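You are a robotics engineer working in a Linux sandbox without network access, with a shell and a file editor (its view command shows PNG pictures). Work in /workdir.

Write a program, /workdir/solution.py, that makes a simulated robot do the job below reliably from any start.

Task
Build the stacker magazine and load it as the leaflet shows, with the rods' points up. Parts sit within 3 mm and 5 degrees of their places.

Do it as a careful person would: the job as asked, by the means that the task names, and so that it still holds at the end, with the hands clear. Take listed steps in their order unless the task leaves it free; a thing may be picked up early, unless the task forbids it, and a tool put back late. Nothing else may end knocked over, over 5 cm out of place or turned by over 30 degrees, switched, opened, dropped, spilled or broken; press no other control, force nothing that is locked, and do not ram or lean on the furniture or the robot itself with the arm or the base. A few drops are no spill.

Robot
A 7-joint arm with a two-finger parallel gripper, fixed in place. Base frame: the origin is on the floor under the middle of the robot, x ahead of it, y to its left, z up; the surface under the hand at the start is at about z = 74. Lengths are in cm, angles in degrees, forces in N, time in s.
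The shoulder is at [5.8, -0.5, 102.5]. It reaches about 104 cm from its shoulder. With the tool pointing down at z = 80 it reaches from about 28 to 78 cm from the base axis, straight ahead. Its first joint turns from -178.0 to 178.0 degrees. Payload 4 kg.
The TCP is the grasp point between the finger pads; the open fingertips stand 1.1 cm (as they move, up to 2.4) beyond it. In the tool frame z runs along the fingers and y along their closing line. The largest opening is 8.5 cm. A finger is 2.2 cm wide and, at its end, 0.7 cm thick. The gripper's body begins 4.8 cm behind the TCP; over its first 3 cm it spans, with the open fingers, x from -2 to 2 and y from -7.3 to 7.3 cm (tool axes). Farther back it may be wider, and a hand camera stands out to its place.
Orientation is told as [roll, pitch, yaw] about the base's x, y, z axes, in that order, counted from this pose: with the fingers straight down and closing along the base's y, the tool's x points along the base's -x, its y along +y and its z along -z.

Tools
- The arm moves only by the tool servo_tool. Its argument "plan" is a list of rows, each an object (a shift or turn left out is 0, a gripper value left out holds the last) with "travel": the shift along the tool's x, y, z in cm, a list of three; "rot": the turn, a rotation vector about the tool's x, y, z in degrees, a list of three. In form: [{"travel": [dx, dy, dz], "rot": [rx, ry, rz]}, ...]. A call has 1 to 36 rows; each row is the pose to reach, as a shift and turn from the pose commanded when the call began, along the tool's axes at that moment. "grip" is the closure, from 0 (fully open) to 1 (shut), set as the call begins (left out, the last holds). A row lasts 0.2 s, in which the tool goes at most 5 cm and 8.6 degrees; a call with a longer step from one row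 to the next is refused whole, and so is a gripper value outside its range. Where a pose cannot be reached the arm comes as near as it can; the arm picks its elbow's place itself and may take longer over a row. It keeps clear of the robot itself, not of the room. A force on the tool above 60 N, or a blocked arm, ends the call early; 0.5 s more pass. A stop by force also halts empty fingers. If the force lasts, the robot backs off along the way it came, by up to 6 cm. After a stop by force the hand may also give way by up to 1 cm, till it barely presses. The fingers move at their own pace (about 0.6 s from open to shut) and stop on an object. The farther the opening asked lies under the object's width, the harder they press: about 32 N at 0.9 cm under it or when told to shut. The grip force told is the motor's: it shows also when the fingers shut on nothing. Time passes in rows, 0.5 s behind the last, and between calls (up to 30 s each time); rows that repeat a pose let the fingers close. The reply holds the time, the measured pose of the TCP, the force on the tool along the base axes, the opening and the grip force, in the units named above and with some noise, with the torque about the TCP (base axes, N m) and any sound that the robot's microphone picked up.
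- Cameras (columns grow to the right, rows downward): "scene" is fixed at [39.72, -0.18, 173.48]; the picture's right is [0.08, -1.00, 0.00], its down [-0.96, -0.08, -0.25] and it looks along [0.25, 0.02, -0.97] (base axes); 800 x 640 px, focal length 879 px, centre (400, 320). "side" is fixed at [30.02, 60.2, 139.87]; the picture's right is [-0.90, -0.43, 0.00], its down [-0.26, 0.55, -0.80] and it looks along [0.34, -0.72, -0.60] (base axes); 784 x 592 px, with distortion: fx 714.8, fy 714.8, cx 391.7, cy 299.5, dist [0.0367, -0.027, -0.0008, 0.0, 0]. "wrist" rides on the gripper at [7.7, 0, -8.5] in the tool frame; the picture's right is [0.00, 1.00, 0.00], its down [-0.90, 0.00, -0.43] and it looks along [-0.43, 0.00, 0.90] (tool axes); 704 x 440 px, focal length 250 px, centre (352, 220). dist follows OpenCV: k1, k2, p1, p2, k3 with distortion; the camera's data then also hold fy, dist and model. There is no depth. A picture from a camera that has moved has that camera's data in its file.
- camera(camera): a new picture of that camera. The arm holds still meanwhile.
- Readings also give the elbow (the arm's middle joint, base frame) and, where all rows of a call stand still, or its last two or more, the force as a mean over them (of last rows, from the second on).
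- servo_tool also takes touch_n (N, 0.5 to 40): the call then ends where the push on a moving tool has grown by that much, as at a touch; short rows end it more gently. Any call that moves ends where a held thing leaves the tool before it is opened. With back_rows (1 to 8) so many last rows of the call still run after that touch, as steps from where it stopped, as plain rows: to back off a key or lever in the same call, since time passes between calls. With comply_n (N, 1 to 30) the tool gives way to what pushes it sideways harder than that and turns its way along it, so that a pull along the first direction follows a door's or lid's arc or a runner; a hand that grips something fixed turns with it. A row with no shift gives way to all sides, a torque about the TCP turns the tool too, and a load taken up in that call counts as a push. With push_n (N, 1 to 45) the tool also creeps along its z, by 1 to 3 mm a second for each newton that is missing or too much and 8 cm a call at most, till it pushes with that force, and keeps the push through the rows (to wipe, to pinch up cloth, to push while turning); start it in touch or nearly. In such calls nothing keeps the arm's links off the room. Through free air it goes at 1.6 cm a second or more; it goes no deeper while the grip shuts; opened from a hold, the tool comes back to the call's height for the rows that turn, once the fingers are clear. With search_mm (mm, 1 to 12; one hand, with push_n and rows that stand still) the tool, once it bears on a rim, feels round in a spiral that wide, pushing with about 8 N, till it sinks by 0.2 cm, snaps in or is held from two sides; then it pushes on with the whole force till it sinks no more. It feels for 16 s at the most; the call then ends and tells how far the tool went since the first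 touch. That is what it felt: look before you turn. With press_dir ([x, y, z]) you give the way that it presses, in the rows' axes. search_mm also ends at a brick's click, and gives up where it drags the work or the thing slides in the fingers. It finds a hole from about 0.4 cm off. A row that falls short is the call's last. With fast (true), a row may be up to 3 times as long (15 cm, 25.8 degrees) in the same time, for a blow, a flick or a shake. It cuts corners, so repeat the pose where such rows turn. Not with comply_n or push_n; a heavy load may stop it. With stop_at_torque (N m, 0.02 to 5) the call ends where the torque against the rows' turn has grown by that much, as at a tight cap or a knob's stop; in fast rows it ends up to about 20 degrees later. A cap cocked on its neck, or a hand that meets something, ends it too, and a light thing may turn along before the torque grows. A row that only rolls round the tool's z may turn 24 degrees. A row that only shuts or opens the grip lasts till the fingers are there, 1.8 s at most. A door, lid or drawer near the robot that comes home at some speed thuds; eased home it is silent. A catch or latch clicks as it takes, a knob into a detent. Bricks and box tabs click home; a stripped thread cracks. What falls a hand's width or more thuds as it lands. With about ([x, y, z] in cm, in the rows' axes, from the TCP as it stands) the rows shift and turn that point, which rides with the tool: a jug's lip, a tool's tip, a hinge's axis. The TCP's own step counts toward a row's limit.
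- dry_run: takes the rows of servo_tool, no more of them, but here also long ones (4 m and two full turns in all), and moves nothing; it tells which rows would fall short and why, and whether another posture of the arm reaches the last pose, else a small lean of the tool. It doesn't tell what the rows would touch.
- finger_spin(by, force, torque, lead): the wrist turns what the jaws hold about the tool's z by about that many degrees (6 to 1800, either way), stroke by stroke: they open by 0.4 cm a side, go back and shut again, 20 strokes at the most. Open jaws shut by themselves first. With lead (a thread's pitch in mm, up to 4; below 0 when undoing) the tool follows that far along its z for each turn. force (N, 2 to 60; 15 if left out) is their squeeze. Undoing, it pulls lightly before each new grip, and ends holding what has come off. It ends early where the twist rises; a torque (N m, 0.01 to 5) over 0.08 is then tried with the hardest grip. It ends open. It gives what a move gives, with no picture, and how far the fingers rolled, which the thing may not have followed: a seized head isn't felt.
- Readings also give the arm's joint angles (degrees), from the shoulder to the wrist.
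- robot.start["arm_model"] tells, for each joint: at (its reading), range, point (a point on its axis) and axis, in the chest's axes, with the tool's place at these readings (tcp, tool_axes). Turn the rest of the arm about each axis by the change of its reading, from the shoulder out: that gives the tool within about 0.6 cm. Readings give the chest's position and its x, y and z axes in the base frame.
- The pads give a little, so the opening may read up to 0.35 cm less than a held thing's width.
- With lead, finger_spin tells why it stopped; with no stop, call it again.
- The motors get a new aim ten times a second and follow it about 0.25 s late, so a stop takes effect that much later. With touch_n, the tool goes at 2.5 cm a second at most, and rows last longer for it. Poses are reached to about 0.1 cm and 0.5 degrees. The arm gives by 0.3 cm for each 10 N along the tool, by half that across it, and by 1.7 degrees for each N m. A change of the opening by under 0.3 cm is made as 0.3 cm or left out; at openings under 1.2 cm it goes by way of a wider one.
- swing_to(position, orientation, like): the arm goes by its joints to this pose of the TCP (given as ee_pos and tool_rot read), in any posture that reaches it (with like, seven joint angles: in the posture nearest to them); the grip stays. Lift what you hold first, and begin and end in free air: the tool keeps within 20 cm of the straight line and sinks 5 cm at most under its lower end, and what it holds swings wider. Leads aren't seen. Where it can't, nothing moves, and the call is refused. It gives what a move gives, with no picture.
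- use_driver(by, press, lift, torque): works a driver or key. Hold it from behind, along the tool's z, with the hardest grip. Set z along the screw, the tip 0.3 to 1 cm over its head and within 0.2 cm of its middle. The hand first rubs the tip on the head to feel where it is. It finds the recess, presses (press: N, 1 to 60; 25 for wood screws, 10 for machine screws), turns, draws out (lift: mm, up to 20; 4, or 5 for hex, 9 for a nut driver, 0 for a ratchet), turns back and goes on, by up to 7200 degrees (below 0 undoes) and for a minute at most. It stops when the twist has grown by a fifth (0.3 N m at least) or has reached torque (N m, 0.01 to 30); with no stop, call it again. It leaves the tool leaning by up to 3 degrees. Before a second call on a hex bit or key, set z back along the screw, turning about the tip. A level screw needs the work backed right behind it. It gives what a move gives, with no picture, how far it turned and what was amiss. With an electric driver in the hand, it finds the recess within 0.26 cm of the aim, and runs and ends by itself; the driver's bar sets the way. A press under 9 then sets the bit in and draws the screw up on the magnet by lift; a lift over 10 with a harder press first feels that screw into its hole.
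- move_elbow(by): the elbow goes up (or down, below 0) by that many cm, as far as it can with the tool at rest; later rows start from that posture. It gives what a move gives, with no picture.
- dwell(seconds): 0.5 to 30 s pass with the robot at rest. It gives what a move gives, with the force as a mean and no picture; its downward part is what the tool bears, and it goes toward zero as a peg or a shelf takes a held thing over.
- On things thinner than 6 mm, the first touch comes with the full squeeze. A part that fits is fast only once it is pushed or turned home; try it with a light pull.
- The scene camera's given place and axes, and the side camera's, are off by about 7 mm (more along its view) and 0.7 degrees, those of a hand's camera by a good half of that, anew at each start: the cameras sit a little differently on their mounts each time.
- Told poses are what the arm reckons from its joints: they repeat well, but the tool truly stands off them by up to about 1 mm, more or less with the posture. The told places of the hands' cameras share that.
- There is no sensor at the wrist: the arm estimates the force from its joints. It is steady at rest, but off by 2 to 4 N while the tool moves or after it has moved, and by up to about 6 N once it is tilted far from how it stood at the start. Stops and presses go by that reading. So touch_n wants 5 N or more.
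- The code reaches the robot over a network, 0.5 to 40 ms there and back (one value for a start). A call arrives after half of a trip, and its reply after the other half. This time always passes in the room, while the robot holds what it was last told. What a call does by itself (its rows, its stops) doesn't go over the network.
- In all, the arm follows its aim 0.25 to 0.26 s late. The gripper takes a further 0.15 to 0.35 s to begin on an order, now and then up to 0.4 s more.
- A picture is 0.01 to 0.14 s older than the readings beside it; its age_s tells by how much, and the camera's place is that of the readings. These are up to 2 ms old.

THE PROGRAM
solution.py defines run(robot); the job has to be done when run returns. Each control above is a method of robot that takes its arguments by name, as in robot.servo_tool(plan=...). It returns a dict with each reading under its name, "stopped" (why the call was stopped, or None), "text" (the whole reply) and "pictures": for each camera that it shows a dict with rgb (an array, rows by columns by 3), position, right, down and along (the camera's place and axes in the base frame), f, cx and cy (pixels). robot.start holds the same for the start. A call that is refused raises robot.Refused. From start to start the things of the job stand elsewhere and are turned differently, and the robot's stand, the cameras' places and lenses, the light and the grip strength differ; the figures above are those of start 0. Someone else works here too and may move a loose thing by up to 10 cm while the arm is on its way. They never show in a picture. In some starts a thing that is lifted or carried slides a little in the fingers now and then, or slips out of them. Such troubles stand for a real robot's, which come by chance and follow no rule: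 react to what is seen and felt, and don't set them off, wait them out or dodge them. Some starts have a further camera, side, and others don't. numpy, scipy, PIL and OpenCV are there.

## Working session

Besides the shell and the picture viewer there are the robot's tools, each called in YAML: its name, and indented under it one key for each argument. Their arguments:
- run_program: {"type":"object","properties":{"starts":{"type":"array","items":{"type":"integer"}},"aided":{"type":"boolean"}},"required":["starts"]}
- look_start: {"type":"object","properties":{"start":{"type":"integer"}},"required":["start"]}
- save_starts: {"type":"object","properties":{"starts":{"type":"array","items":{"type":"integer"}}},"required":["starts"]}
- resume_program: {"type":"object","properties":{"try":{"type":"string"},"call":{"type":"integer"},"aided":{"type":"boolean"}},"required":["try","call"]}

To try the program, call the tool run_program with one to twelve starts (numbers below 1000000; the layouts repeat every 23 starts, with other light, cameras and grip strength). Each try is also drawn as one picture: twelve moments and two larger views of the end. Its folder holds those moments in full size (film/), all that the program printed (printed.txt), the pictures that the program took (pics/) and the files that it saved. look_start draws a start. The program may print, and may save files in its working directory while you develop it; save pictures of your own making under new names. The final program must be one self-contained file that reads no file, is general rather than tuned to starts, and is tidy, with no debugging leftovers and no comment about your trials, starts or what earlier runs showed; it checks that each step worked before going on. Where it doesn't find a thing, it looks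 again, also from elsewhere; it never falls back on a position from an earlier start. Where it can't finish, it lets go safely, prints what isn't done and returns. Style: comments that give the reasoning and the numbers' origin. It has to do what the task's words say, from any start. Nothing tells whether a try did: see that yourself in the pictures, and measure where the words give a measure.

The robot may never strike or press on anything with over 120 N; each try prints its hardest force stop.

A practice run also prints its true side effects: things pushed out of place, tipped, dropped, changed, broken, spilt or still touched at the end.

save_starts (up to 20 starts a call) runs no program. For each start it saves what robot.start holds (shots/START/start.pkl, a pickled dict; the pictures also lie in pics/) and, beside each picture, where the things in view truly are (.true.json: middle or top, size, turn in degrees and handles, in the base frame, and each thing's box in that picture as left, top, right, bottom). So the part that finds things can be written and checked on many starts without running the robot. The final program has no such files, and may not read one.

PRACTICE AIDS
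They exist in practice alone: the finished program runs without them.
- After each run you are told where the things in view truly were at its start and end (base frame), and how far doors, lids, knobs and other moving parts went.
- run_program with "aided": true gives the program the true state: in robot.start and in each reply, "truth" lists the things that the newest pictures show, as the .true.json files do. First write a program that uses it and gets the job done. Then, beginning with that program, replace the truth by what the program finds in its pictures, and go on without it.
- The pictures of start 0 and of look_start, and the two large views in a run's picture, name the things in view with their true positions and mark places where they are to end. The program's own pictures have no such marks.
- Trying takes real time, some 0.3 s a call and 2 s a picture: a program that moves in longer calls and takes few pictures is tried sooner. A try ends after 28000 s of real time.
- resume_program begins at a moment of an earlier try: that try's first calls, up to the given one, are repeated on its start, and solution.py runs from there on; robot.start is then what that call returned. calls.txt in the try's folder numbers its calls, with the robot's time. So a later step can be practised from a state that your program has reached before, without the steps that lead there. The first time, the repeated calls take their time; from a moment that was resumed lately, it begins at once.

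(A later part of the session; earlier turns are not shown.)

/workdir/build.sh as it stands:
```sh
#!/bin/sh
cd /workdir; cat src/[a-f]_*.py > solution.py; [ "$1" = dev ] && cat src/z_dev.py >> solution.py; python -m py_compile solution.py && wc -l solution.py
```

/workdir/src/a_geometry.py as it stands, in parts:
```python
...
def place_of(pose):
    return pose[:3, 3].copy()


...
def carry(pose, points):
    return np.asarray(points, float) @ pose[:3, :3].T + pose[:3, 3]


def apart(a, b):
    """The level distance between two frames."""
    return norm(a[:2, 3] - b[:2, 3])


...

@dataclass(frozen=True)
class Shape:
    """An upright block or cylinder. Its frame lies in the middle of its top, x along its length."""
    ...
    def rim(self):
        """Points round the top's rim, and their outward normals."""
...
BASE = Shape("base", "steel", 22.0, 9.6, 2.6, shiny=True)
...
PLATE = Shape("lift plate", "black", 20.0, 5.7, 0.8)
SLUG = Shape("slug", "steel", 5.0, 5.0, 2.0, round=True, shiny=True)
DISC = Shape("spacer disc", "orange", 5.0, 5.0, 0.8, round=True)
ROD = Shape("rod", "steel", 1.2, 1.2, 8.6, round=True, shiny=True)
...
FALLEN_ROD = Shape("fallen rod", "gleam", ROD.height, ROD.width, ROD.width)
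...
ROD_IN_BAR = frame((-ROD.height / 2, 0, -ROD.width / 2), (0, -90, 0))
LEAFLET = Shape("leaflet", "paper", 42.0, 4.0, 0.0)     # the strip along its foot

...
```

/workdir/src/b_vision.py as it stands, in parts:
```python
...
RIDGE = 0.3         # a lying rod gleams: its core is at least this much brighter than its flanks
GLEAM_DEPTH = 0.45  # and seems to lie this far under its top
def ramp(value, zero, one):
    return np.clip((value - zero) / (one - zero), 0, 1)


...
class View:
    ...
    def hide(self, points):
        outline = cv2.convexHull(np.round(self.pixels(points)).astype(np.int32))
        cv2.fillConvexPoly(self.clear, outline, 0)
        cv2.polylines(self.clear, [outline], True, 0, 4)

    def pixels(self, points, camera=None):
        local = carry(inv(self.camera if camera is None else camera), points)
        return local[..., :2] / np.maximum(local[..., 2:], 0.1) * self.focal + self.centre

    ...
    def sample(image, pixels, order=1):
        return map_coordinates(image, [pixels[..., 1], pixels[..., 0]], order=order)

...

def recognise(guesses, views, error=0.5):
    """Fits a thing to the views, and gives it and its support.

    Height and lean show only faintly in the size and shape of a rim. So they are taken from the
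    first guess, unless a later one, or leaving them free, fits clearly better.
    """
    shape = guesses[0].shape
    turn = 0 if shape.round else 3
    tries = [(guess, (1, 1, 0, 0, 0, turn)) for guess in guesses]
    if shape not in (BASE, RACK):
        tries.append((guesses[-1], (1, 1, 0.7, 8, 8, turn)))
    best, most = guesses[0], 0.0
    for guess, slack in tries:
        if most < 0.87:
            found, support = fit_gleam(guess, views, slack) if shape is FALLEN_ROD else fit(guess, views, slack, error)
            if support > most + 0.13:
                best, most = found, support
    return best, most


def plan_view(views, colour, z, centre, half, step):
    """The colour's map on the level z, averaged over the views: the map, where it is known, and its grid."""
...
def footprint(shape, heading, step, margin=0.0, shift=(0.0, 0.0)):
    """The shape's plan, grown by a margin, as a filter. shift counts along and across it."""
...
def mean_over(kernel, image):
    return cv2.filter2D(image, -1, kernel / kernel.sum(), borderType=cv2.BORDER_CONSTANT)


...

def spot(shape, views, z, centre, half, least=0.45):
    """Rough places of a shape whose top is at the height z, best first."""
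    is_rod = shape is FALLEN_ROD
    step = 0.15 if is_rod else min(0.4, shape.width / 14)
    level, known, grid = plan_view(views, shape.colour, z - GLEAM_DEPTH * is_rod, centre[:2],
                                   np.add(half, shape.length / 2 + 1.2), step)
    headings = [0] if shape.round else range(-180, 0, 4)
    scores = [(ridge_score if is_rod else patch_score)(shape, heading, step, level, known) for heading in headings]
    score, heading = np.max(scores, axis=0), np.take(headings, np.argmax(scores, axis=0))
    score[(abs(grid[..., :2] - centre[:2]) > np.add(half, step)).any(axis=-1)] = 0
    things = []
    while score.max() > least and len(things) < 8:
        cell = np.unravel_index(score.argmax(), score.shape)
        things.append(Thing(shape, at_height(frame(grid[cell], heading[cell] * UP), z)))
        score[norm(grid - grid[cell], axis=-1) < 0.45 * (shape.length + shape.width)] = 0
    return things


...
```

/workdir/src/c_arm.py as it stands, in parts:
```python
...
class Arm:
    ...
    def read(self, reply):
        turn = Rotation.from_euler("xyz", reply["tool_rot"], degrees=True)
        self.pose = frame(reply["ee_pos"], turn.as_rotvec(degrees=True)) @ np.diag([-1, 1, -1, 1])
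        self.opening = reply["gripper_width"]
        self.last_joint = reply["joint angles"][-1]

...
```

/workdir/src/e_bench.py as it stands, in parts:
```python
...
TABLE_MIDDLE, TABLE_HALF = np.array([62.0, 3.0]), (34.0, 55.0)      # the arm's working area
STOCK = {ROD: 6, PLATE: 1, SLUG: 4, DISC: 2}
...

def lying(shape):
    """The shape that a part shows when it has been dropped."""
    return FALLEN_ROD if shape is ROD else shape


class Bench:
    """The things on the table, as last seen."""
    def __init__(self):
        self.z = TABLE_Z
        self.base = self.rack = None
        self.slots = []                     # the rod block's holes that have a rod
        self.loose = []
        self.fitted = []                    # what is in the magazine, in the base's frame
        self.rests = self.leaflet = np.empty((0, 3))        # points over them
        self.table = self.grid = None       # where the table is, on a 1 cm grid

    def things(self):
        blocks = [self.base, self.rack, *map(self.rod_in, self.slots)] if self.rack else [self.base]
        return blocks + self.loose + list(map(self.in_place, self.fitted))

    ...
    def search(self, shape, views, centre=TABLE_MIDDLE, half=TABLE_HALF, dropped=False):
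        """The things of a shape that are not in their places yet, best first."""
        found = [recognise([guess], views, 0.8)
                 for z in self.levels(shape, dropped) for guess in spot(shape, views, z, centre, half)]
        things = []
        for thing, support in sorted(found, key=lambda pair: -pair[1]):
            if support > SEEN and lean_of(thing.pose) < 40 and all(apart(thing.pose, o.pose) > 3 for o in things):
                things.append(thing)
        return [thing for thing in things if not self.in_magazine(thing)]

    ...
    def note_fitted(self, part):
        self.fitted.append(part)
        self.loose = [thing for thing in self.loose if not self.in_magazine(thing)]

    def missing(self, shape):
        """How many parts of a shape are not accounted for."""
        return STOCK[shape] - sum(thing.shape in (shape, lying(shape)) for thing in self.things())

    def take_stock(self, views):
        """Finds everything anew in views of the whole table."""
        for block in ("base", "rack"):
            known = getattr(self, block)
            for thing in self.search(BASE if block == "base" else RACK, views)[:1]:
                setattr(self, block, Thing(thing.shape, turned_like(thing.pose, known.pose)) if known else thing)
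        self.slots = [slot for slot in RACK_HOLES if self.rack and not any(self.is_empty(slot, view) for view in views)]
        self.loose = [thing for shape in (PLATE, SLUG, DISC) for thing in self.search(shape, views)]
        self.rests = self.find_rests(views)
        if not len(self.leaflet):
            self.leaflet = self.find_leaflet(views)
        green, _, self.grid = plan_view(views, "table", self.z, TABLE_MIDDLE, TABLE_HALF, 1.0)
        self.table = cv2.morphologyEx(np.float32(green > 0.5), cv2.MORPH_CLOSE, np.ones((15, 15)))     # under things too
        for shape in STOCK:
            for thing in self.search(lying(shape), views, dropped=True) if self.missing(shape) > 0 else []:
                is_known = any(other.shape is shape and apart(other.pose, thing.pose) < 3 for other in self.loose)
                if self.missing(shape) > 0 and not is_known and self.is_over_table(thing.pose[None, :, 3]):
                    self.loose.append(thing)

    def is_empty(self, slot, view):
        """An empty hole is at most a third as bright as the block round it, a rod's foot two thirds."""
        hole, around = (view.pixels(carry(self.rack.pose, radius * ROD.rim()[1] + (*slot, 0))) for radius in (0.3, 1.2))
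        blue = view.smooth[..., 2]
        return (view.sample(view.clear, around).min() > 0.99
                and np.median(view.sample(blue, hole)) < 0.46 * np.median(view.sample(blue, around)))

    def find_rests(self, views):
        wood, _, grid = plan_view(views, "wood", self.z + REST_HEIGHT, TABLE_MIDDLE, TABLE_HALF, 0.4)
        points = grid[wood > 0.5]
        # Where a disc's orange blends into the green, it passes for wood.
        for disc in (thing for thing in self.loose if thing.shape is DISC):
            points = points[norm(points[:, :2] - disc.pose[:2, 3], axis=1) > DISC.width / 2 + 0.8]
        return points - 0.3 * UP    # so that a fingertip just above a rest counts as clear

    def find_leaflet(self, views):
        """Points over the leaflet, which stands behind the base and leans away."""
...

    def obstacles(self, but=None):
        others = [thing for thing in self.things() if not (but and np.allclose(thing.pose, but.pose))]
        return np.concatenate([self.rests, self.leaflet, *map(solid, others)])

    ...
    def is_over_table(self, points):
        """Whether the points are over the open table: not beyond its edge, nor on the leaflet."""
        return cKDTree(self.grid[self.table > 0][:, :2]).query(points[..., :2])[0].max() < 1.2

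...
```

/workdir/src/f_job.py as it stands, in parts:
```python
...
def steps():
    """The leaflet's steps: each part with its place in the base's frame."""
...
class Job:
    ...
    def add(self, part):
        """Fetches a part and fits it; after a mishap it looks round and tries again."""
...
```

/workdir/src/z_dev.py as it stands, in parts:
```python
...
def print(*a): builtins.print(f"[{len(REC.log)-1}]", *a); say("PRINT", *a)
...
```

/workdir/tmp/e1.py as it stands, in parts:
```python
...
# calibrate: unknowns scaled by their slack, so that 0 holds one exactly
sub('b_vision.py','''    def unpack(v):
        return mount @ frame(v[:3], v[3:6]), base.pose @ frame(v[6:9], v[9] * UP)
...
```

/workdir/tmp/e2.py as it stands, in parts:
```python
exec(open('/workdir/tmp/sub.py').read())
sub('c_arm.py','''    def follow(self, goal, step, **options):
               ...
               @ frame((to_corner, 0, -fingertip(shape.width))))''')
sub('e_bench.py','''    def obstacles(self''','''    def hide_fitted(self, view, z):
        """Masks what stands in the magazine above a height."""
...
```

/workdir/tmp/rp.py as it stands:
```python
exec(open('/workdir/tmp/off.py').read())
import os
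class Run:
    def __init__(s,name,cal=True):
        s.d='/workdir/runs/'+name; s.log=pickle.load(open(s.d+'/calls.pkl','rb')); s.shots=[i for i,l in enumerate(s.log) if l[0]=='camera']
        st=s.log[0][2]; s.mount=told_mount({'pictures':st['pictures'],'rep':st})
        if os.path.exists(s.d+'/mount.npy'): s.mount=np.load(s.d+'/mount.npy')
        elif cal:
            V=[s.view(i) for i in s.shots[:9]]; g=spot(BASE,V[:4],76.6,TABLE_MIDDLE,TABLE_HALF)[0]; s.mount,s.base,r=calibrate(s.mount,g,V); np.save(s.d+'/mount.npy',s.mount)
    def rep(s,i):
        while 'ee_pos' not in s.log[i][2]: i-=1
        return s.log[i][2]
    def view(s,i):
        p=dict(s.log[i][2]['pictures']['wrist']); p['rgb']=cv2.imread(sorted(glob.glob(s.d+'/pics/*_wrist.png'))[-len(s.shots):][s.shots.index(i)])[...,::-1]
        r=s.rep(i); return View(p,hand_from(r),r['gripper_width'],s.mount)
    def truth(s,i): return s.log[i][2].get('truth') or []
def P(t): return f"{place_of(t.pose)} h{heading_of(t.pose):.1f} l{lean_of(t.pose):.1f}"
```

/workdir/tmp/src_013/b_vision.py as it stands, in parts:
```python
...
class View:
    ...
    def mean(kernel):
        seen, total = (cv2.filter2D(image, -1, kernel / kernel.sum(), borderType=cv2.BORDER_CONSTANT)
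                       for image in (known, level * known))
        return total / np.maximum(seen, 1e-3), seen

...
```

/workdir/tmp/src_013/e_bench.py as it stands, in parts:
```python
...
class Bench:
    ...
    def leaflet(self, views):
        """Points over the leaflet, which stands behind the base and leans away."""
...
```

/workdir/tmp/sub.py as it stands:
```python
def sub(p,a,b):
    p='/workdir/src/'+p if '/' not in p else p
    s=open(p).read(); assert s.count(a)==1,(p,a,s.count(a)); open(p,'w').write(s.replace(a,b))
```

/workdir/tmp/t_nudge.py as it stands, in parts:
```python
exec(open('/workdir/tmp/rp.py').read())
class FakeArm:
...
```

View /workdir/tmp/v.png

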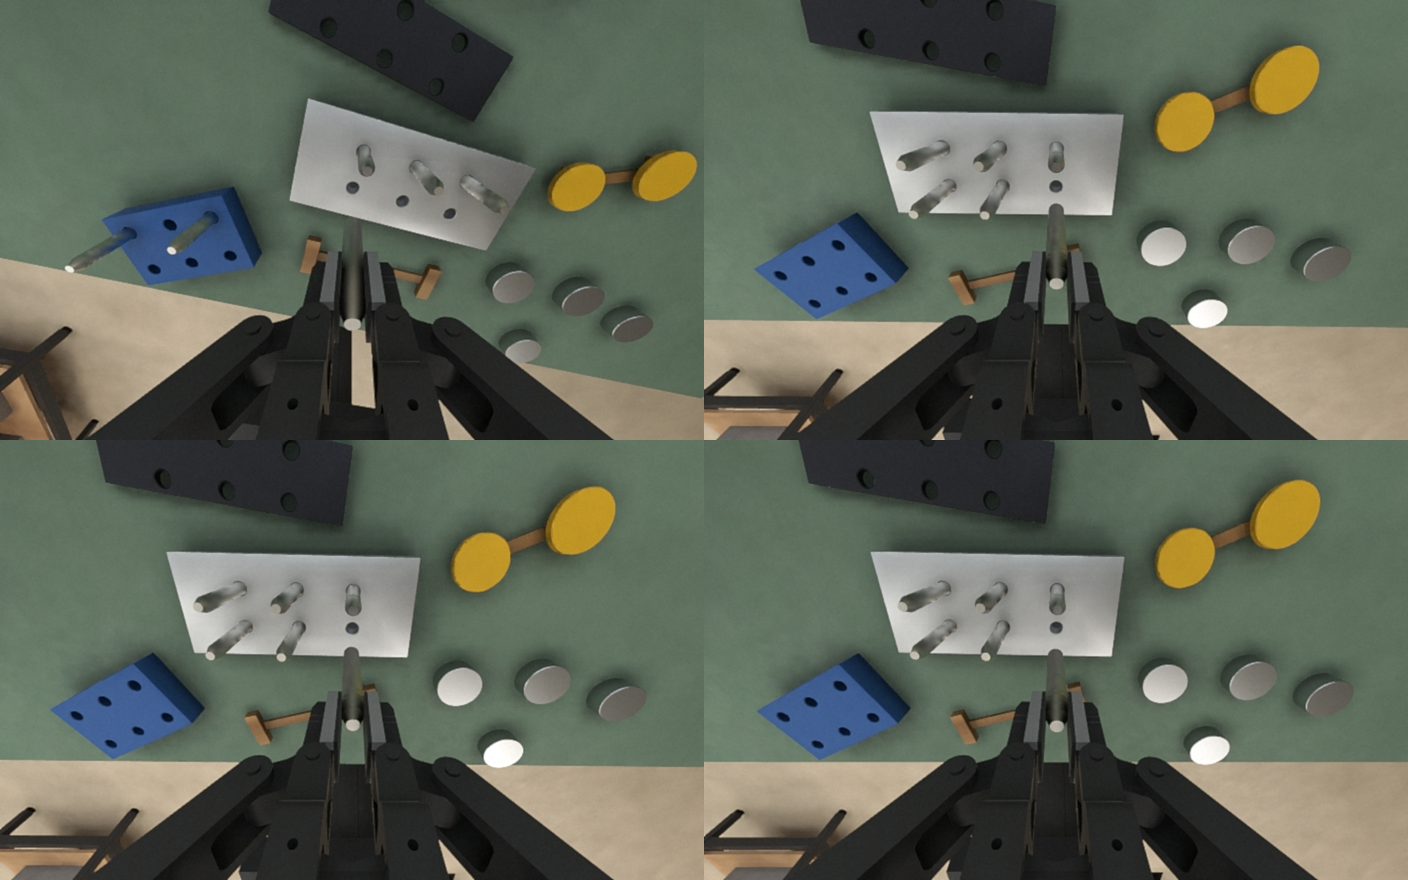

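```bash
cd /workdir && grep -n "INJ\|take_stock" runs/017_start9/log.txt | head; python - <<'E'
exec(open('/workdir/tmp/rp.py').read())
r=Run('017_start9')
ids=[i for i in r.shots if 254<i<=285]
print(ids)
ims=[]
for i in ids:
    v=r.view(i); p=v.pixels(np.array([[59.3,27.4,78.3]]))[0]
    im=np.pad(v.rgb,((100,100),(100,100),(0,0)))
    x,y=int(p[0])+100,int(p[1])+100
    if 60<x<im.shape[1]-60 and 60<y<im.shape[0]-60:
        c=cv2.resize(im[y-60:y+60,x-60:x+60],None,fx=3,fy=3,interpolation=cv2.INTER_CUBIC); cv2.putText(c,str(i),(5,20),0,.7,(255,255,0),2); ims.append(c)
while len(ims)%4: ims.append(ims[0]*0)
im=np.vstack([np.hstack(ims[k:k+4]) for k in range(0,len(ims),4)]).clip(0,255).astype(np.uint8)
cv2.imwrite('/workdir/tmp/v.png',im[...,::-1])
E
grep -n "ROD_TIP" -r tmp/src_013 | head
```

```text
4:[ 23   36] take_stock  -> None 6 slots [0, 0, 0, 0]()
25:[ 73  125] INJ rod [59.07 16.73 91.75]
27:[ 84  138] take_stock  -> None 3 slots [0, 0, 0, 0](fallen rod@[57.31  5.99 76.36]h-126l0.0)
55:[163  319] INJ rod [59.67 29.39 91.79]
57:[174  333] take_stock  -> None 1 slots [1, 0, 0, 0]()
60:[187  382] take_stock  -> None 1 slots [1, 0, -1, 0](slug@[ 36.29 -29.56  77.54]h-5l36.8)
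61:[196  424] take_stock  -> None 1 slots [0, 0, 0, 0](fallen rod@[89.48 41.99 75.16]h-179l0.0)
64:[212  478] take_stock  -> None 1 slots [1, 0, 0, 0]()
67:[225  528] take_stock  -> None 1 slots [1, 0, 0, 0]()
68:[234  570] take_stock  -> None 1 slots [1, 0, 0, 0]()
[257, 259, 261, 263, 270, 272, 274, 276, 279, 281, 283, 285]
tmp/src_013/a_geometry.py:143:ROD_TIP = Shape("rod's tip", "bright", 0.64, 0.64, 0.0, round=True, shiny=True)
tmp/src_013/f_job.py:172:        guess = Thing(ROD_TIP if held.shape is ROD else held.shape, view.hand @ held.pose)
```

View /workdir/tmp/v.png

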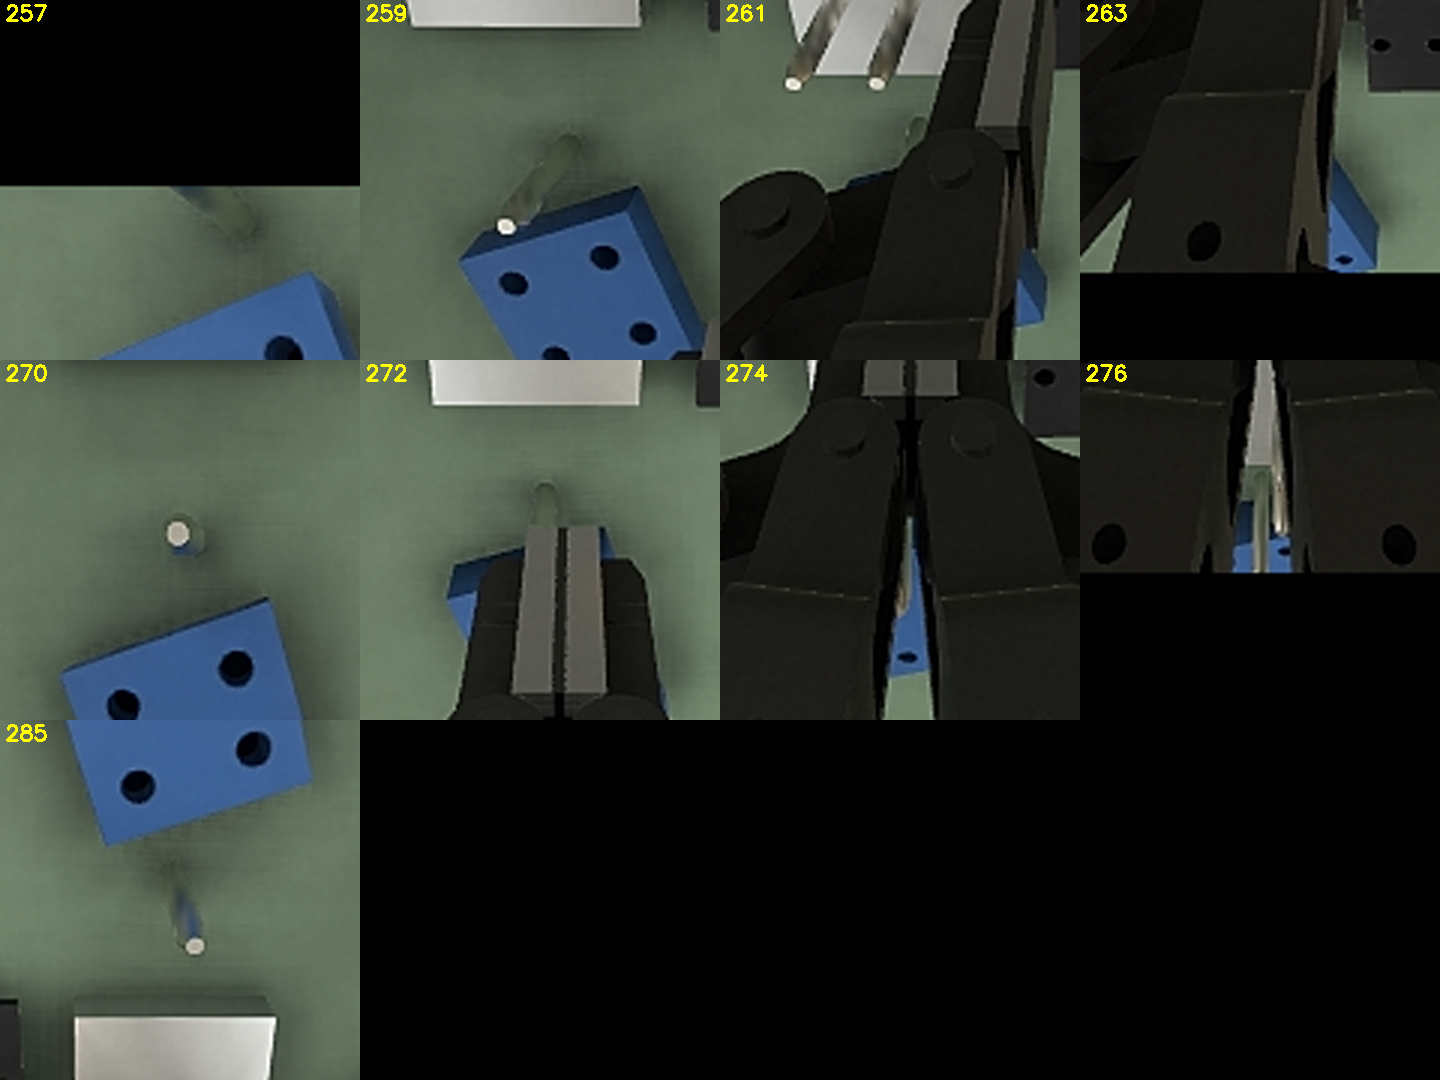

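```bash
cd /workdir && cat tmp/off.py; ./build.sh; cat > tmp/t_tip.py <<'E'
exec(open('/workdir/tmp/rp.py').read())
ang=np.arange(0,6.28,np.pi/6); C=np.c_[np.cos(ang),np.sin(ang),0*ang]
def score(v,p):
    g=v.colours['gleam']; best=-9
    d=np.array(list(product(np.arange(-.3,.31,.05),np.arange(-.3,.31,.05),[0])))
    core=v.sample(g,v.pixels(p+d[:,None]+0.15*C)).mean(1); ring=v.sample(g,v.pixels(p+d[:,None]+0.55*C))
    if v.sample(v.clear,v.pixels(p+0.8*C)).min()<.99: return None
    s=core-np.percentile(ring,75,axis=1); k=s.argmax()
    return s[k],core[k],core[k]-ring[k].max()
for d in sorted(glob.glob('/workdir/runs/01[2357]_*')):
    r=Run(d.split('/')[-1]); out=[]; out2=[]
    for i in r.shots[:4]+r.shots[9:30:2]:
        v=r.view(i)
        for t in r.truth(i):
            if t['name'].endswith('rod') and t['tilt']<2 and t['centre'][2]<80:
                p=np.array(t['centre'])+(0,0,4.3)
                s=score(v,p)
                if s: (out if i in r.shots[:4] else out2).append(s)
    for o in (out,out2):
        o=np.array(o)
        if len(o): print(d[-12:],len(o),np.percentile(o[:,0],[0,10,25,50,90]),np.percentile(o[:,1],[0,25,50]),np.percentile(o[:,2],[10,50]),end=' | ')
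    print()
E
python tmp/t_tip.py
```

```text
import sys,pickle,glob,json,time,numpy as np,cv2
np.set_printoptions(suppress=True,precision=2,linewidth=170)
src=''.join(open(f).read() for f in sorted(glob.glob('/workdir/src/[a-f]_*.py')))
import types
S=types.ModuleType('S'); sys.modules['S']=S; exec(compile(src,'S','exec'),S.__dict__)
globals().update({k:v for k,v in S.__dict__.items() if not k.startswith('__')})
def hand_from(rep):
    p=frame(rep['ee_pos']); p[:3,:3]=Rotation.from_euler('xyz',rep['tool_rot'],degrees=True).as_matrix()@np.diag([-1,1,-1]); return p
def told_mount(l):
    p=l['pictures']['wrist']; c=frame(p['position']); c[:3,:3]=np.transpose([p[a] for a in('right','down','along')]); return inv(hand_from(l['rep']))@c
def views_of(log,mount=None):
    log=[l for l in log if 'wrist' in l['pictures']]
    if mount is None: mount=told_mount(log[0])
    return [View(l['pictures']['wrist'],hand_from(l['rep']),l['rep']['gripper_width'],mount) for l in log]
def draw(view,things,sc=2,mask=False):
    im=view.rgb[...,::-1].copy()
    if mask: im[...,2]+=60*(1-view.clear)
    im=cv2.resize(np.clip(im,0,255).astype('u1'),None,fx=sc,fy=sc,interpolation=cv2.INTER_CUBIC)
    for t in things:
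        for u in view.pixels(carry(t.pose,view.rim(t)[0])):
            if abs(u).max()<2000: cv2.circle(im,tuple(np.round((u+.5)*sc-.5).astype(int)),1,(255,0,255),-1)
    return im
1384 solution.py
012_start210 12 [0.51 0.57 0.64 0.7  0.8 ] [0.48 0.66 0.81] [0.35 0.39] | 012_start210 34 [0.01 0.21 0.37 0.7  1.16] [0.14 0.37 0.64] [-0.04  0.43] | 
012_start214 12 [0.68 0.69 0.72 0.82 1.13] [0.63 0.79 0.87] [0.35 0.65] | 012_start214 39 [-0.02  0.13  0.24  0.53  1.14] [0.02 0.25 0.64] [-0.06  0.34] | 
012_start217 9 [0.62 0.78 1.02 1.12 1.28] [0.72 1.06 1.09] [0.48 0.95] | 012_start217 39 [-0.02  0.09  0.24  0.71  1.05] [-0.01  0.51  0.62] [-0.11  0.58] | 
012_start222 11 [0.6  0.67 0.72 0.82 0.9 ] [0.41 0.65 0.7 ] [0.37 0.6 ] | 012_start222 23 [-0.01  0.06  0.39  0.71  1.1 ] [0.16 0.35 0.71] [-0.09  0.48] | 
012_start223 14 [0.58 0.74 0.89 1.13 1.25] [0.68 0.9  1.01] [0.46 0.86] | 012_start223 33 [-0.03  0.05  0.23  0.6   1.19] [-0.08  0.32  0.56] [-0.39  0.39] | 
012_start228 10 [0.85 0.86 0.88 0.92 1.21] [0.68 0.8  0.93] [0.7  0.73] | 012_start228 37 [-0.02  0.07  0.23  0.74  1.13] [0.01 0.32 0.67] [-0.14  0.6 ] | 
/013_start10 9 [0.66 0.82 1.09 1.12 1.26] [0.76 1.05 1.07] [0.66 0.93] | /013_start10 40 [-0.03  0.07  0.24  0.64  1.04] [0.1  0.5  0.61] [-0.07  0.48] | 
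/013_start15 13 [0.26 0.61 0.66 0.77 0.88] [0.44 0.62 0.63] [0.3  0.58] | /013_start15 23 [0.04 0.17 0.35 0.72 1.06] [0.14 0.31 0.66] [-0.08  0.37] | 
013_start210 12 [0.38 0.57 0.66 0.73 0.85] [0.45 0.66 0.79] [0.24 0.45] | 013_start210 36 [-0.03  0.18  0.38  0.64  1.15] [0.05 0.34 0.65] [-0.07  0.33] | 
013_start213 12 [0.45 0.53 0.76 0.93 1.15] [0.69 0.82 0.95] [0.41 0.68] | 013_start213 36 [-0.1   0.17  0.36  0.59  0.93] [0.12 0.36 0.54] [-0.06  0.44] | 
013_start215 10 [0.84 0.91 0.95 0.99 1.14] [0.75 0.82 0.93] [0.62 0.81] | 013_start215 36 [0.   0.18 0.26 0.66 1.22] [0.02 0.3  0.75] [-0.11  0.31] | 
013_start227 12 [0.73 0.78 0.89 0.96 1.15] [0.77 0.83 0.93] [0.56 0.75] | 013_start227 23 [-0.19  0.07  0.56  0.83  1.13] [0.17 0.5  0.7 ] [-0.03  0.63] | 
/015_start13 12 [0.64 0.73 0.76 0.86 1.  ] [0.56 0.67 0.8 ] [0.5  0.68] | /015_start13 36 [-0.24  0.    0.27  0.53  1.22] [0.15 0.4  0.74] [-0.19  0.51] | 
/015_start15 13 [0.34 0.61 0.63 0.75 0.86] [0.42 0.59 0.66] [0.27 0.42] | /015_start15 22 [0.17 0.22 0.6  0.82 1.08] [0.19 0.6  0.84] [0.16 0.54] | 
/015_start16 12 [0.8  0.8  0.87 1.07 1.17] [0.88 0.96 0.97] [0.56 0.91] | /015_start16 30 [-0.07  0.38  0.46  0.76  1.08] [0.24 0.55 0.87] [0.03 0.45] | 
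s/015_start2 12 [0.49 0.55 0.68 0.77 0.9 ] [0.47 0.58 0.71] [0.44 0.63] | s/015_start2 19 [-0.2  -0.04  0.08  0.55  0.99] [0.27 0.54 0.85] [-0.08  0.24] | 
/015_start20 14 [0.41 0.66 0.8  0.97 1.16] [0.55 0.8  0.88] [0.31 0.79] | /015_start20 28 [-0.2  -0.1  -0.02  0.54  1.08] [0.03 0.35 0.64] [-0.34  0.37] | 
s/015_start9 12 [0.11 0.13 0.38 0.62 0.88] [0.3  0.45 0.59] [-0.02  0.35] | s/015_start9 34 [-0.31 -0.04  0.17  0.51  1.12] [-0.03  0.52  0.67] [-0.31  0.25] | 
/017_start15 13 [0.3  0.58 0.63 0.71 0.88] [0.44 0.62 0.69] [0.29 0.53] | /017_start15 24 [0.03 0.16 0.34 0.75 1.12] [0.14 0.29 0.75] [-0.08  0.46] | 
s/017_start2 12 [0.55 0.65 0.67 0.76 0.88] [0.48 0.52 0.77] [0.46 0.6 ] | s/017_start2 25 [0.13 0.34 0.58 0.79 1.03] [0.32 0.53 0.84] [0.02 0.58] | 
/017_start20 14 [0.44 0.72 0.83 0.99 1.17] [0.51 0.84 0.88] [0.34 0.82] | /017_start20 29 [-0.08  0.08  0.38  0.68  1.06] [0.23 0.34 0.52] [-0.11  0.46] | 
s/017_start9 12 [0.09 0.1  0.41 0.59 0.86] [0.27 0.47 0.6 ] [0.05 0.44] | s/017_start9 31 [-0.    0.17  0.45  0.78  1.26] [0.07 0.52 0.81] [0.09 0.51] | 
```

```bash
cd /workdir && python - <<'E'
exec(open('/workdir/tmp/rp.py').read())
r=Run('017_start9')
ims=[]
for ids,pt in (([i for i in r.shots if 176<i<=187],(36.3,-29.5,77.5)),([i for i in r.shots if 187<i<=196],(89.5,42,75))):
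  for i in ids:
    v=r.view(i); p=v.pixels(np.array([pt],float))[0]
    im=np.pad(v.rgb,((100,100),(100,100),(0,0)))
    x,y=int(p[0])+100,int(p[1])+100
    if 90<x<im.shape[1]-90 and 90<y<im.shape[0]-90:
        c=cv2.resize(im[y-90:y+90,x-90:x+90],None,fx=2,fy=2,interpolation=cv2.INTER_CUBIC); cv2.putText(c,str(i),(5,20),0,.7,(255,255,0),2); cv2.circle(c,(180,180),3,(255,0,255),-1); ims.append(c)
while len(ims)%4: ims.append(ims[0]*0)
im=np.vstack([np.hstack(ims[k:k+4]) for k in range(0,len(ims),4)]).clip(0,255).astype(np.uint8)
cv2.imwrite('/workdir/tmp/v.png',im[...,::-1])
E
```

```text
(no output)
```

View /workdir/tmp/v.png

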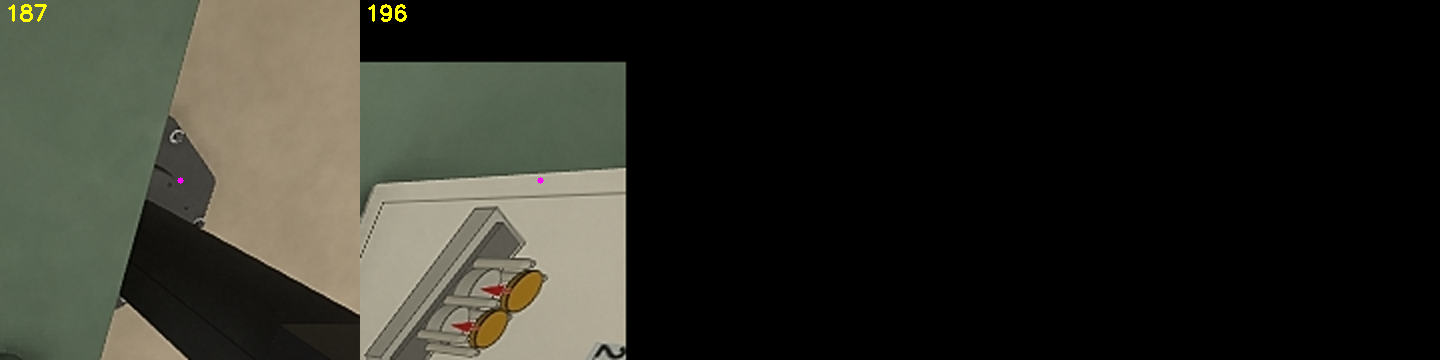

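```bash
cd /workdir && cp -r src tmp/src_017 && python - <<'E'
exec(open('/workdir/tmp/sub.py').read())
# geometry
sub('a_geometry.py','''@dataclass
class Thing:''','''@dataclass(eq=False)
class Thing:''')
sub('a_geometry.py','''LEAFLET = Shape(''','''# A rod that has landed on its foot mirrors the table, and shows only by the flat of its point.
STANDING_ROD = replace(ROD, name="standing rod", colour="gleam", length=0.64, width=0.64)
LEAFLET = Shape(''')
# vision
sub('b_vision.py','''def recognise(guesses, views, error=0.5):''','''def point_support(rod, views):
    """The share of the views in which a standing rod's point is brighter than all round it."""
    shares = []
    for view in views:
        core, ring = (view.pixels(carry(rod.pose, radius * ROD.rim()[1])) for radius in (0.15, 0.6))
        if view.sample(view.clear, ring).min() > 0.99:
            gleam = view.colours["gleam"]
            shares.append(ramp(view.sample(gleam, core).mean() - view.sample(gleam, ring).max(), 0, RIDGE))
    return sum(shares) / max(len(shares), 1)


def recognise(guesses, views, error=0.5):''')
sub('b_vision.py','''    shape = guesses[0].shape
    turn = 0''','''    shape = guesses[0].shape
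    if shape is STANDING_ROD:
        return guesses[0], point_support(guesses[0], views)
    turn = 0''')
sub('b_vision.py','''def spot(shape, views, z, centre, half, least=0.45):
    """Rough places of a shape whose top is at the height z, best first."""
    is_rod = shape is FALLEN_ROD
    step = 0.15 if is_rod else min(0.4, shape.width / 14)
    level, known, grid = plan_view(views, shape.colour, z - GLEAM_DEPTH * is_rod, centre[:2],
                                   np.add(half, shape.length / 2 + 1.2), step)
    headings = [0] if shape.round else range(-180, 0, 4)
    scores = [(ridge_score if is_rod else patch_score)(shape, heading, step, level, known) for heading in headings]
''','''def point_score(shape, heading, step, level, known):
    """High where a dot of the shape's size is brighter than all round it."""
    ring = footprint(shape, heading, step, 0.35) - footprint(shape, heading, step, 0.25)
    around = cv2.dilate(np.where(known > 0, level, 3), np.uint8(ring > 0.5))
    return (mean_over(footprint(shape, heading, step), level) - around) / (1.5 * RIDGE)


def spot(shape, views, z, centre, half, least=0.45):
    """Rough places of a shape whose top is at the height z, best first."""
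    scoring, step, depth = {FALLEN_ROD: (ridge_score, 0.15, GLEAM_DEPTH), STANDING_ROD: (point_score, 0.1, 0.0)}.get(
        shape, (patch_score, min(0.4, shape.width / 14), 0.0))
    level, known, grid = plan_view(views, shape.colour, z - depth, centre[:2],
                                   np.add(half, shape.length / 2 + 1.2), step)
    headings = [0] if shape.round else range(-180, 0, 4)
    scores = [scoring(shape, heading, step, level, known) for heading in headings]
''')
# bench
sub('e_bench.py','''def lying(shape):
    """The shape that a part shows when it has been dropped."""
    return FALLEN_ROD if shape is ROD else shape
''','''def looks(shape):
    """The shapes that a part may show when it is out of its holder."""
    return (FALLEN_ROD, STANDING_ROD) if shape is ROD else (shape,)
''')
sub('e_bench.py','''        self.loose = []
''','''        self.loose = []
        self.ghosts = []                    # poses at which a closer look showed nothing
''')
sub('e_bench.py','''thing.shape in (shape, lying(shape))''','''thing.shape in (shape, *looks(shape))''')
sub('e_bench.py','''        self.loose = [thing for shape in (PLATE, SLUG, DISC) for thing in self.search(shape, views)]
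        self.rests = self.find_rests(views)
        if not len(self.leaflet):
            self.leaflet = self.find_leaflet(views)
        green, _, self.grid = plan_view(views, "table", self.z, TABLE_MIDDLE, TABLE_HALF, 1.0)
        self.table = cv2.morphologyEx(np.float32(green > 0.5), cv2.MORPH_CLOSE, np.ones((15, 15)))     # under things too
        for shape in STOCK:
            for thing in self.search(lying(shape), views, dropped=True) if self.missing(shape) > 0 else []:
                is_known = any(other.shape is shape and apart(other.pose, thing.pose) < 3 for other in self.loose)
                if self.missing(shape) > 0 and not is_known and self.is_over_table(thing.pose[None, :, 3]):
                    self.loose.append(thing)
''','''        green, _, self.grid = plan_view(views, "table", self.z, TABLE_MIDDLE, TABLE_HALF, 1.0)
        # The table goes on under the things, which are less than 15 cm wide.
        self.table = cv2.morphologyEx(np.float32(green > 0.5), cv2.MORPH_CLOSE, np.ones((15, 15)))
        if not len(self.leaflet):
            self.leaflet = self.find_leaflet(views)
        self.loose = []
        for shape in (PLATE, SLUG, DISC):
            self.note_loose(shape, self.search(shape, views))
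        self.rests = self.find_rests(views)
        for shape in STOCK:
            for look in looks(shape):
                if self.missing(shape) > 0:
                    self.note_loose(shape, self.search(look, views, dropped=True))

    def note_loose(self, shape, found):
        """Takes as many of the things found as there are parts missing; what has misled before comes last."""
        for thing in sorted(found, key=lambda thing: sum(apart(thing.pose, ghost) < 3 for ghost in self.ghosts)):
            is_known = any(other.shape is thing.shape and apart(other.pose, thing.pose) < 3 for other in self.loose)
            if self.missing(shape) > 0 and not is_known and self.is_over_table(thing.pose[None, :, 3]):
                self.loose.append(thing)
''')
E
grep -n "lying(" src/*.py
```

```text
src/f_job.py:109:        things = [thing for thing in bench.loose if thing.shape is lying(shape)]
```

```bash
cd /workdir && python - <<'E'
exec(open('/workdir/tmp/sub.py').read())
sub('e_bench.py','''        for shape in STOCK:
            for look in looks(shape):
                if self.missing(shape) > 0:
                    self.note_loose(shape, self.search(look, views, dropped=True))
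''','''        for shape in STOCK:
            if self.missing(shape) > 0:
                self.note_loose(shape, [thing for look in looks(shape) for thing in self.search(look, views, dropped=True)])
''')
sub('e_bench.py','''        """The things of a shape that are not in their places yet, best first."""
''','''        """The things of a shape that are not in their places yet, best first."""
        for view in views if dropped else []:
            self.hide_lookalikes(view)
''')
sub('e_bench.py','''    def obstacles(self, but=None):''','''    def hide_lookalikes(self, view):
        """Masks the known rods' points and the leaflet's lines and dots, which pass for a dropped rod."""
        for rod in (thing for thing in self.things() if thing.shape is ROD):
            view.hide(carry(rod.pose, ROD.rim()[0]))
        if len(self.leaflet):
            view.hide(self.leaflet[self.leaflet[:, 2] > self.z + 1.5])

    def obstacles(self, but=None):''')
E
cat > tmp/t_stand.py <<'E'
exec(open('/workdir/tmp/rp.py').read())
import re
for name in sys.argv[1:]:
    r=Run(name); b=Bench()
    V=[r.view(i) for i in r.shots[:4]]
    g=spot(BASE,V,76.6,TABLE_MIDDLE,TABLE_HALF)[0]; b.base=recognise([g],V)[0]; b.take_stock(V)
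    print(name,[b.missing(s) for s in STOCK],[P(t) for t in b.search(STANDING_ROD,V,dropped=True)])
    parts=list(steps()); n=0
    for l in open(r.d+'/log.txt'):
        m=re.match(r'\[ *(\d+) +\d+\] (.*)',l)
        if not m: continue
        i,t=int(m[1]),m[2]
        if t.startswith('is_seated') and 'True' in t: b.note_fitted(parts[n]); n+=1
        if t.startswith('take_stock') and i>30 and i<300:
            ids=[k for k in r.shots if k<=i][-4:]; V=[r.view(k) for k in ids]; t0=time.time(); b.take_stock(V); t1=time.time()
            tr={tuple(t['centre']):t['tilt'] for k in ids for t in r.truth(k) if t['name'].endswith('rod') and (t['tilt']>3 or t['centre'][2]<78.6 or t['centre'][2]>79.5)}
            print(' ',i,[b.missing(s) for s in STOCK],[t.shape.name+P(t) for t in b.loose if 'rod' in t.shape.name],'TRUE',tr,'ALL',[(place_of(t.pose),round(point_support(t,V),2)) for t in b.search(STANDING_ROD,V,dropped=True)],f'{t1-t0:.0f}s {time.time()-t1:.0f}s',flush=True)
E
(python tmp/t_stand.py 017_start9 017_start2 > tmp/o1.txt 2>&1 &) ; timeout 570 python tmp/t_stand.py 017_start15 017_start20 015_start13 015_start16; cat tmp/o1.txt
```

```text
017_start15 [0, 0, 0, 0] ['[ 47.68 -33.72  85.6 ] h0.0 l0.0']
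  125 [0, 0, 0, 0] ['fallen rod[59.02  7.59 75.84] h-28.2 l0.0'] TRUE {(58.9, 7.3, 74.6): 90} ALL [(array([ 44.48, -25.92,  83.8 ]), np.float32(1.0)), (array([44.98, -8.92, 85.2 ]), np.float32(1.0)), (array([43.78,  7.28, 82.6 ]), np.float32(0.95)), (array([47.08, 11.88, 83.8 ]), np.float32(0.71)), (array([44.58, 16.28, 83.8 ]), np.float32(0.68))] 42s 3s
017_start20 [0, 0, 0, 0] []
  104 [0, 0, 0, 0] ['fallen rod[64.31 14.98 77.2 ] h-99.4 l0.0'] TRUE {(64.3, 15.1, 76.4): 63} ALL [(array([43.98, -9.82, 82.6 ]), np.float32(0.65))] 36s 2s
  226 [1, 0, 0, 0] [] TRUE {(64.2, 6.3, 77.2): 90} ALL [(array([ 39.68, -26.92,  85.6 ]), np.float32(0.66))] 44s 3s
  239 [0, 0, 0, 0] ['fallen rod[64.27  6.49 77.46] h-90.9 l7.0'] TRUE {(64.2, 6.3, 77.2): 90} ALL [] 46s 3s
015_start13 [0, 0, 0, 0] []
  125 [0, 0, 0, 0] ['fallen rod[45.75 20.02 75.2 ] h-84.8 l0.0'] TRUE {(45.8, 20.0, 74.6): 90} ALL [] 37s 2s
  160 [0, 0, 0, 0] ['fallen rod[45.8  19.81 76.4 ] h-84.8 l0.0'] TRUE {(45.8, 20.0, 74.6): 90} ALL [(array([ 39.38, -27.22,  85.6 ]), np.float32(1.0)), (array([39.48, 15.28, 85.6 ]), np.float32(0.72))] 36s 2s
  231 [0, 0, 0, 0] ['fallen rod[48.99 29.34 75.2 ] h-7.8 l0.0'] TRUE {(49.2, 29.3, 74.6): 90} ALL [] 41s 2s
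015_start16 [0, 0, 0, 0] []
  144 [0, 0, 0, 0] ['fallen rod[67.12 20.36 76.45] h-98.5 l3.1'] TRUE {(66.4, 20.1, 77.4): 93} ALL [(array([ 44.98, -26.32,  85.2 ]), np.float32(0.7))] 44s 2s
  196 [0, 0, 0, 0] ['fallen rod[ 42.76 -13.35  75.2 ] h-15.7 l0.0'] TRUE {(42.6, -13.3, 74.6): 90} ALL [(array([ 39.38, -10.02,  85.2 ]), np.float32(1.0)), (array([ 39.58, -27.22,  85.6 ]), np.float32(1.0)), (array([39.38, 15.28, 84.6 ]), np.float32(1.0))] 43s 3s
017_start9 [0, 0, 0, 0] []
  84 [0, 0, 0, 0] ['fallen rod[57.31  6.   76.4 ] h-125.8 l0.0'] TRUE {(57.1, 6.5, 77.2): 90} ALL [] 36s 2s
  174 [0, 0, 0, 0] ['standing rod[59.18 27.18 82.6 ] h0.0 l0.0'] TRUE {(59.2, 27.3, 78.3): 0} ALL [(array([59.18, 27.18, 82.6 ]), np.float32(1.0)), (array([55.28, 22.68, 91.2 ]), np.float32(1.0))] 35s 2s
  187 [0, 0, 0, 0] ['standing rod[59.28 27.38 82.6 ] h0.0 l0.0'] TRUE {(59.2, 27.3, 78.3): 0} ALL [(array([59.28, 27.38, 82.6 ]), np.float32(1.0))] 42s 3s
  196 [0, 0, 0, 0] ['standing rod[59.28 27.28 82.6 ] h0.0 l0.0'] TRUE {(59.2, 27.3, 78.3): 0} ALL [(array([59.28, 27.28, 82.6 ]), np.float32(1.0)), (array([57.78, 30.88, 91.2 ]), np.float32(1.0))] 39s 3s
  212 [0, 0, 0, 0] ['standing rod[59.28 27.18 82.6 ] h0.0 l0.0'] TRUE {(59.2, 27.3, 78.3): 0} ALL [(array([59.28, 27.18, 82.6 ]), np.float32(1.0)), (array([ 38.38, -27.22,  82.6 ]), np.float32(1.0)), (array([55.38, 22.78, 91.2 ]), np.float32(1.0))] 38s 3s
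  225 [0, 0, 0, 0] ['standing rod[59.28 27.28 82.6 ] h0.0 l0.0'] TRUE {(59.2, 27.3, 78.3): 0} ALL [(array([59.28, 27.28, 82.6 ]), np.float32(1.0))] 42s 3s
  234 [0, 0, 0, 0] ['standing rod[59.28 27.18 82.6 ] h0.0 l0.0'] TRUE {(59.2, 27.3, 78.3): 0} ALL [(array([59.28, 27.18, 82.6 ]), np.float32(1.0)), (array([57.88, 31.08, 91.2 ]), np.float32(0.85))] 34s 2s
  263 [0, 0, 0, 0] ['standing rod[59.38 27.38 82.6 ] h0.0 l0.0'] TRUE {(59.2, 27.3, 78.3): 0} ALL [(array([59.38, 27.38, 82.6 ]), np.float32(1.0)), (array([ 38.38, -27.52,  82.6 ]), np.float32(1.0)), (array([55.28, 22.68, 91.2 ]), np.float32(1.0))] 35s 2s
  276 [0, 0, 0, 0] ['standing rod[59.28 27.28 82.6 ] h0.0 l0.0'] TRUE {(59.2, 27.3, 78.3): 0} ALL [(array([59.28, 27.28, 82.6 ]), np.float32(1.0))] 43s 3s
  285 [0, 0, 0, 0] ['standing rod[59.28 27.18 82.6 ] h0.0 l0.0'] TRUE {(59.2, 27.3, 78.3): 0} ALL [(array([59.28, 27.18, 82.6 ]), np.float32(1.0)), (array([57.88, 30.78, 91.2 ]), np.float32(1.0))] 36s 2s
```

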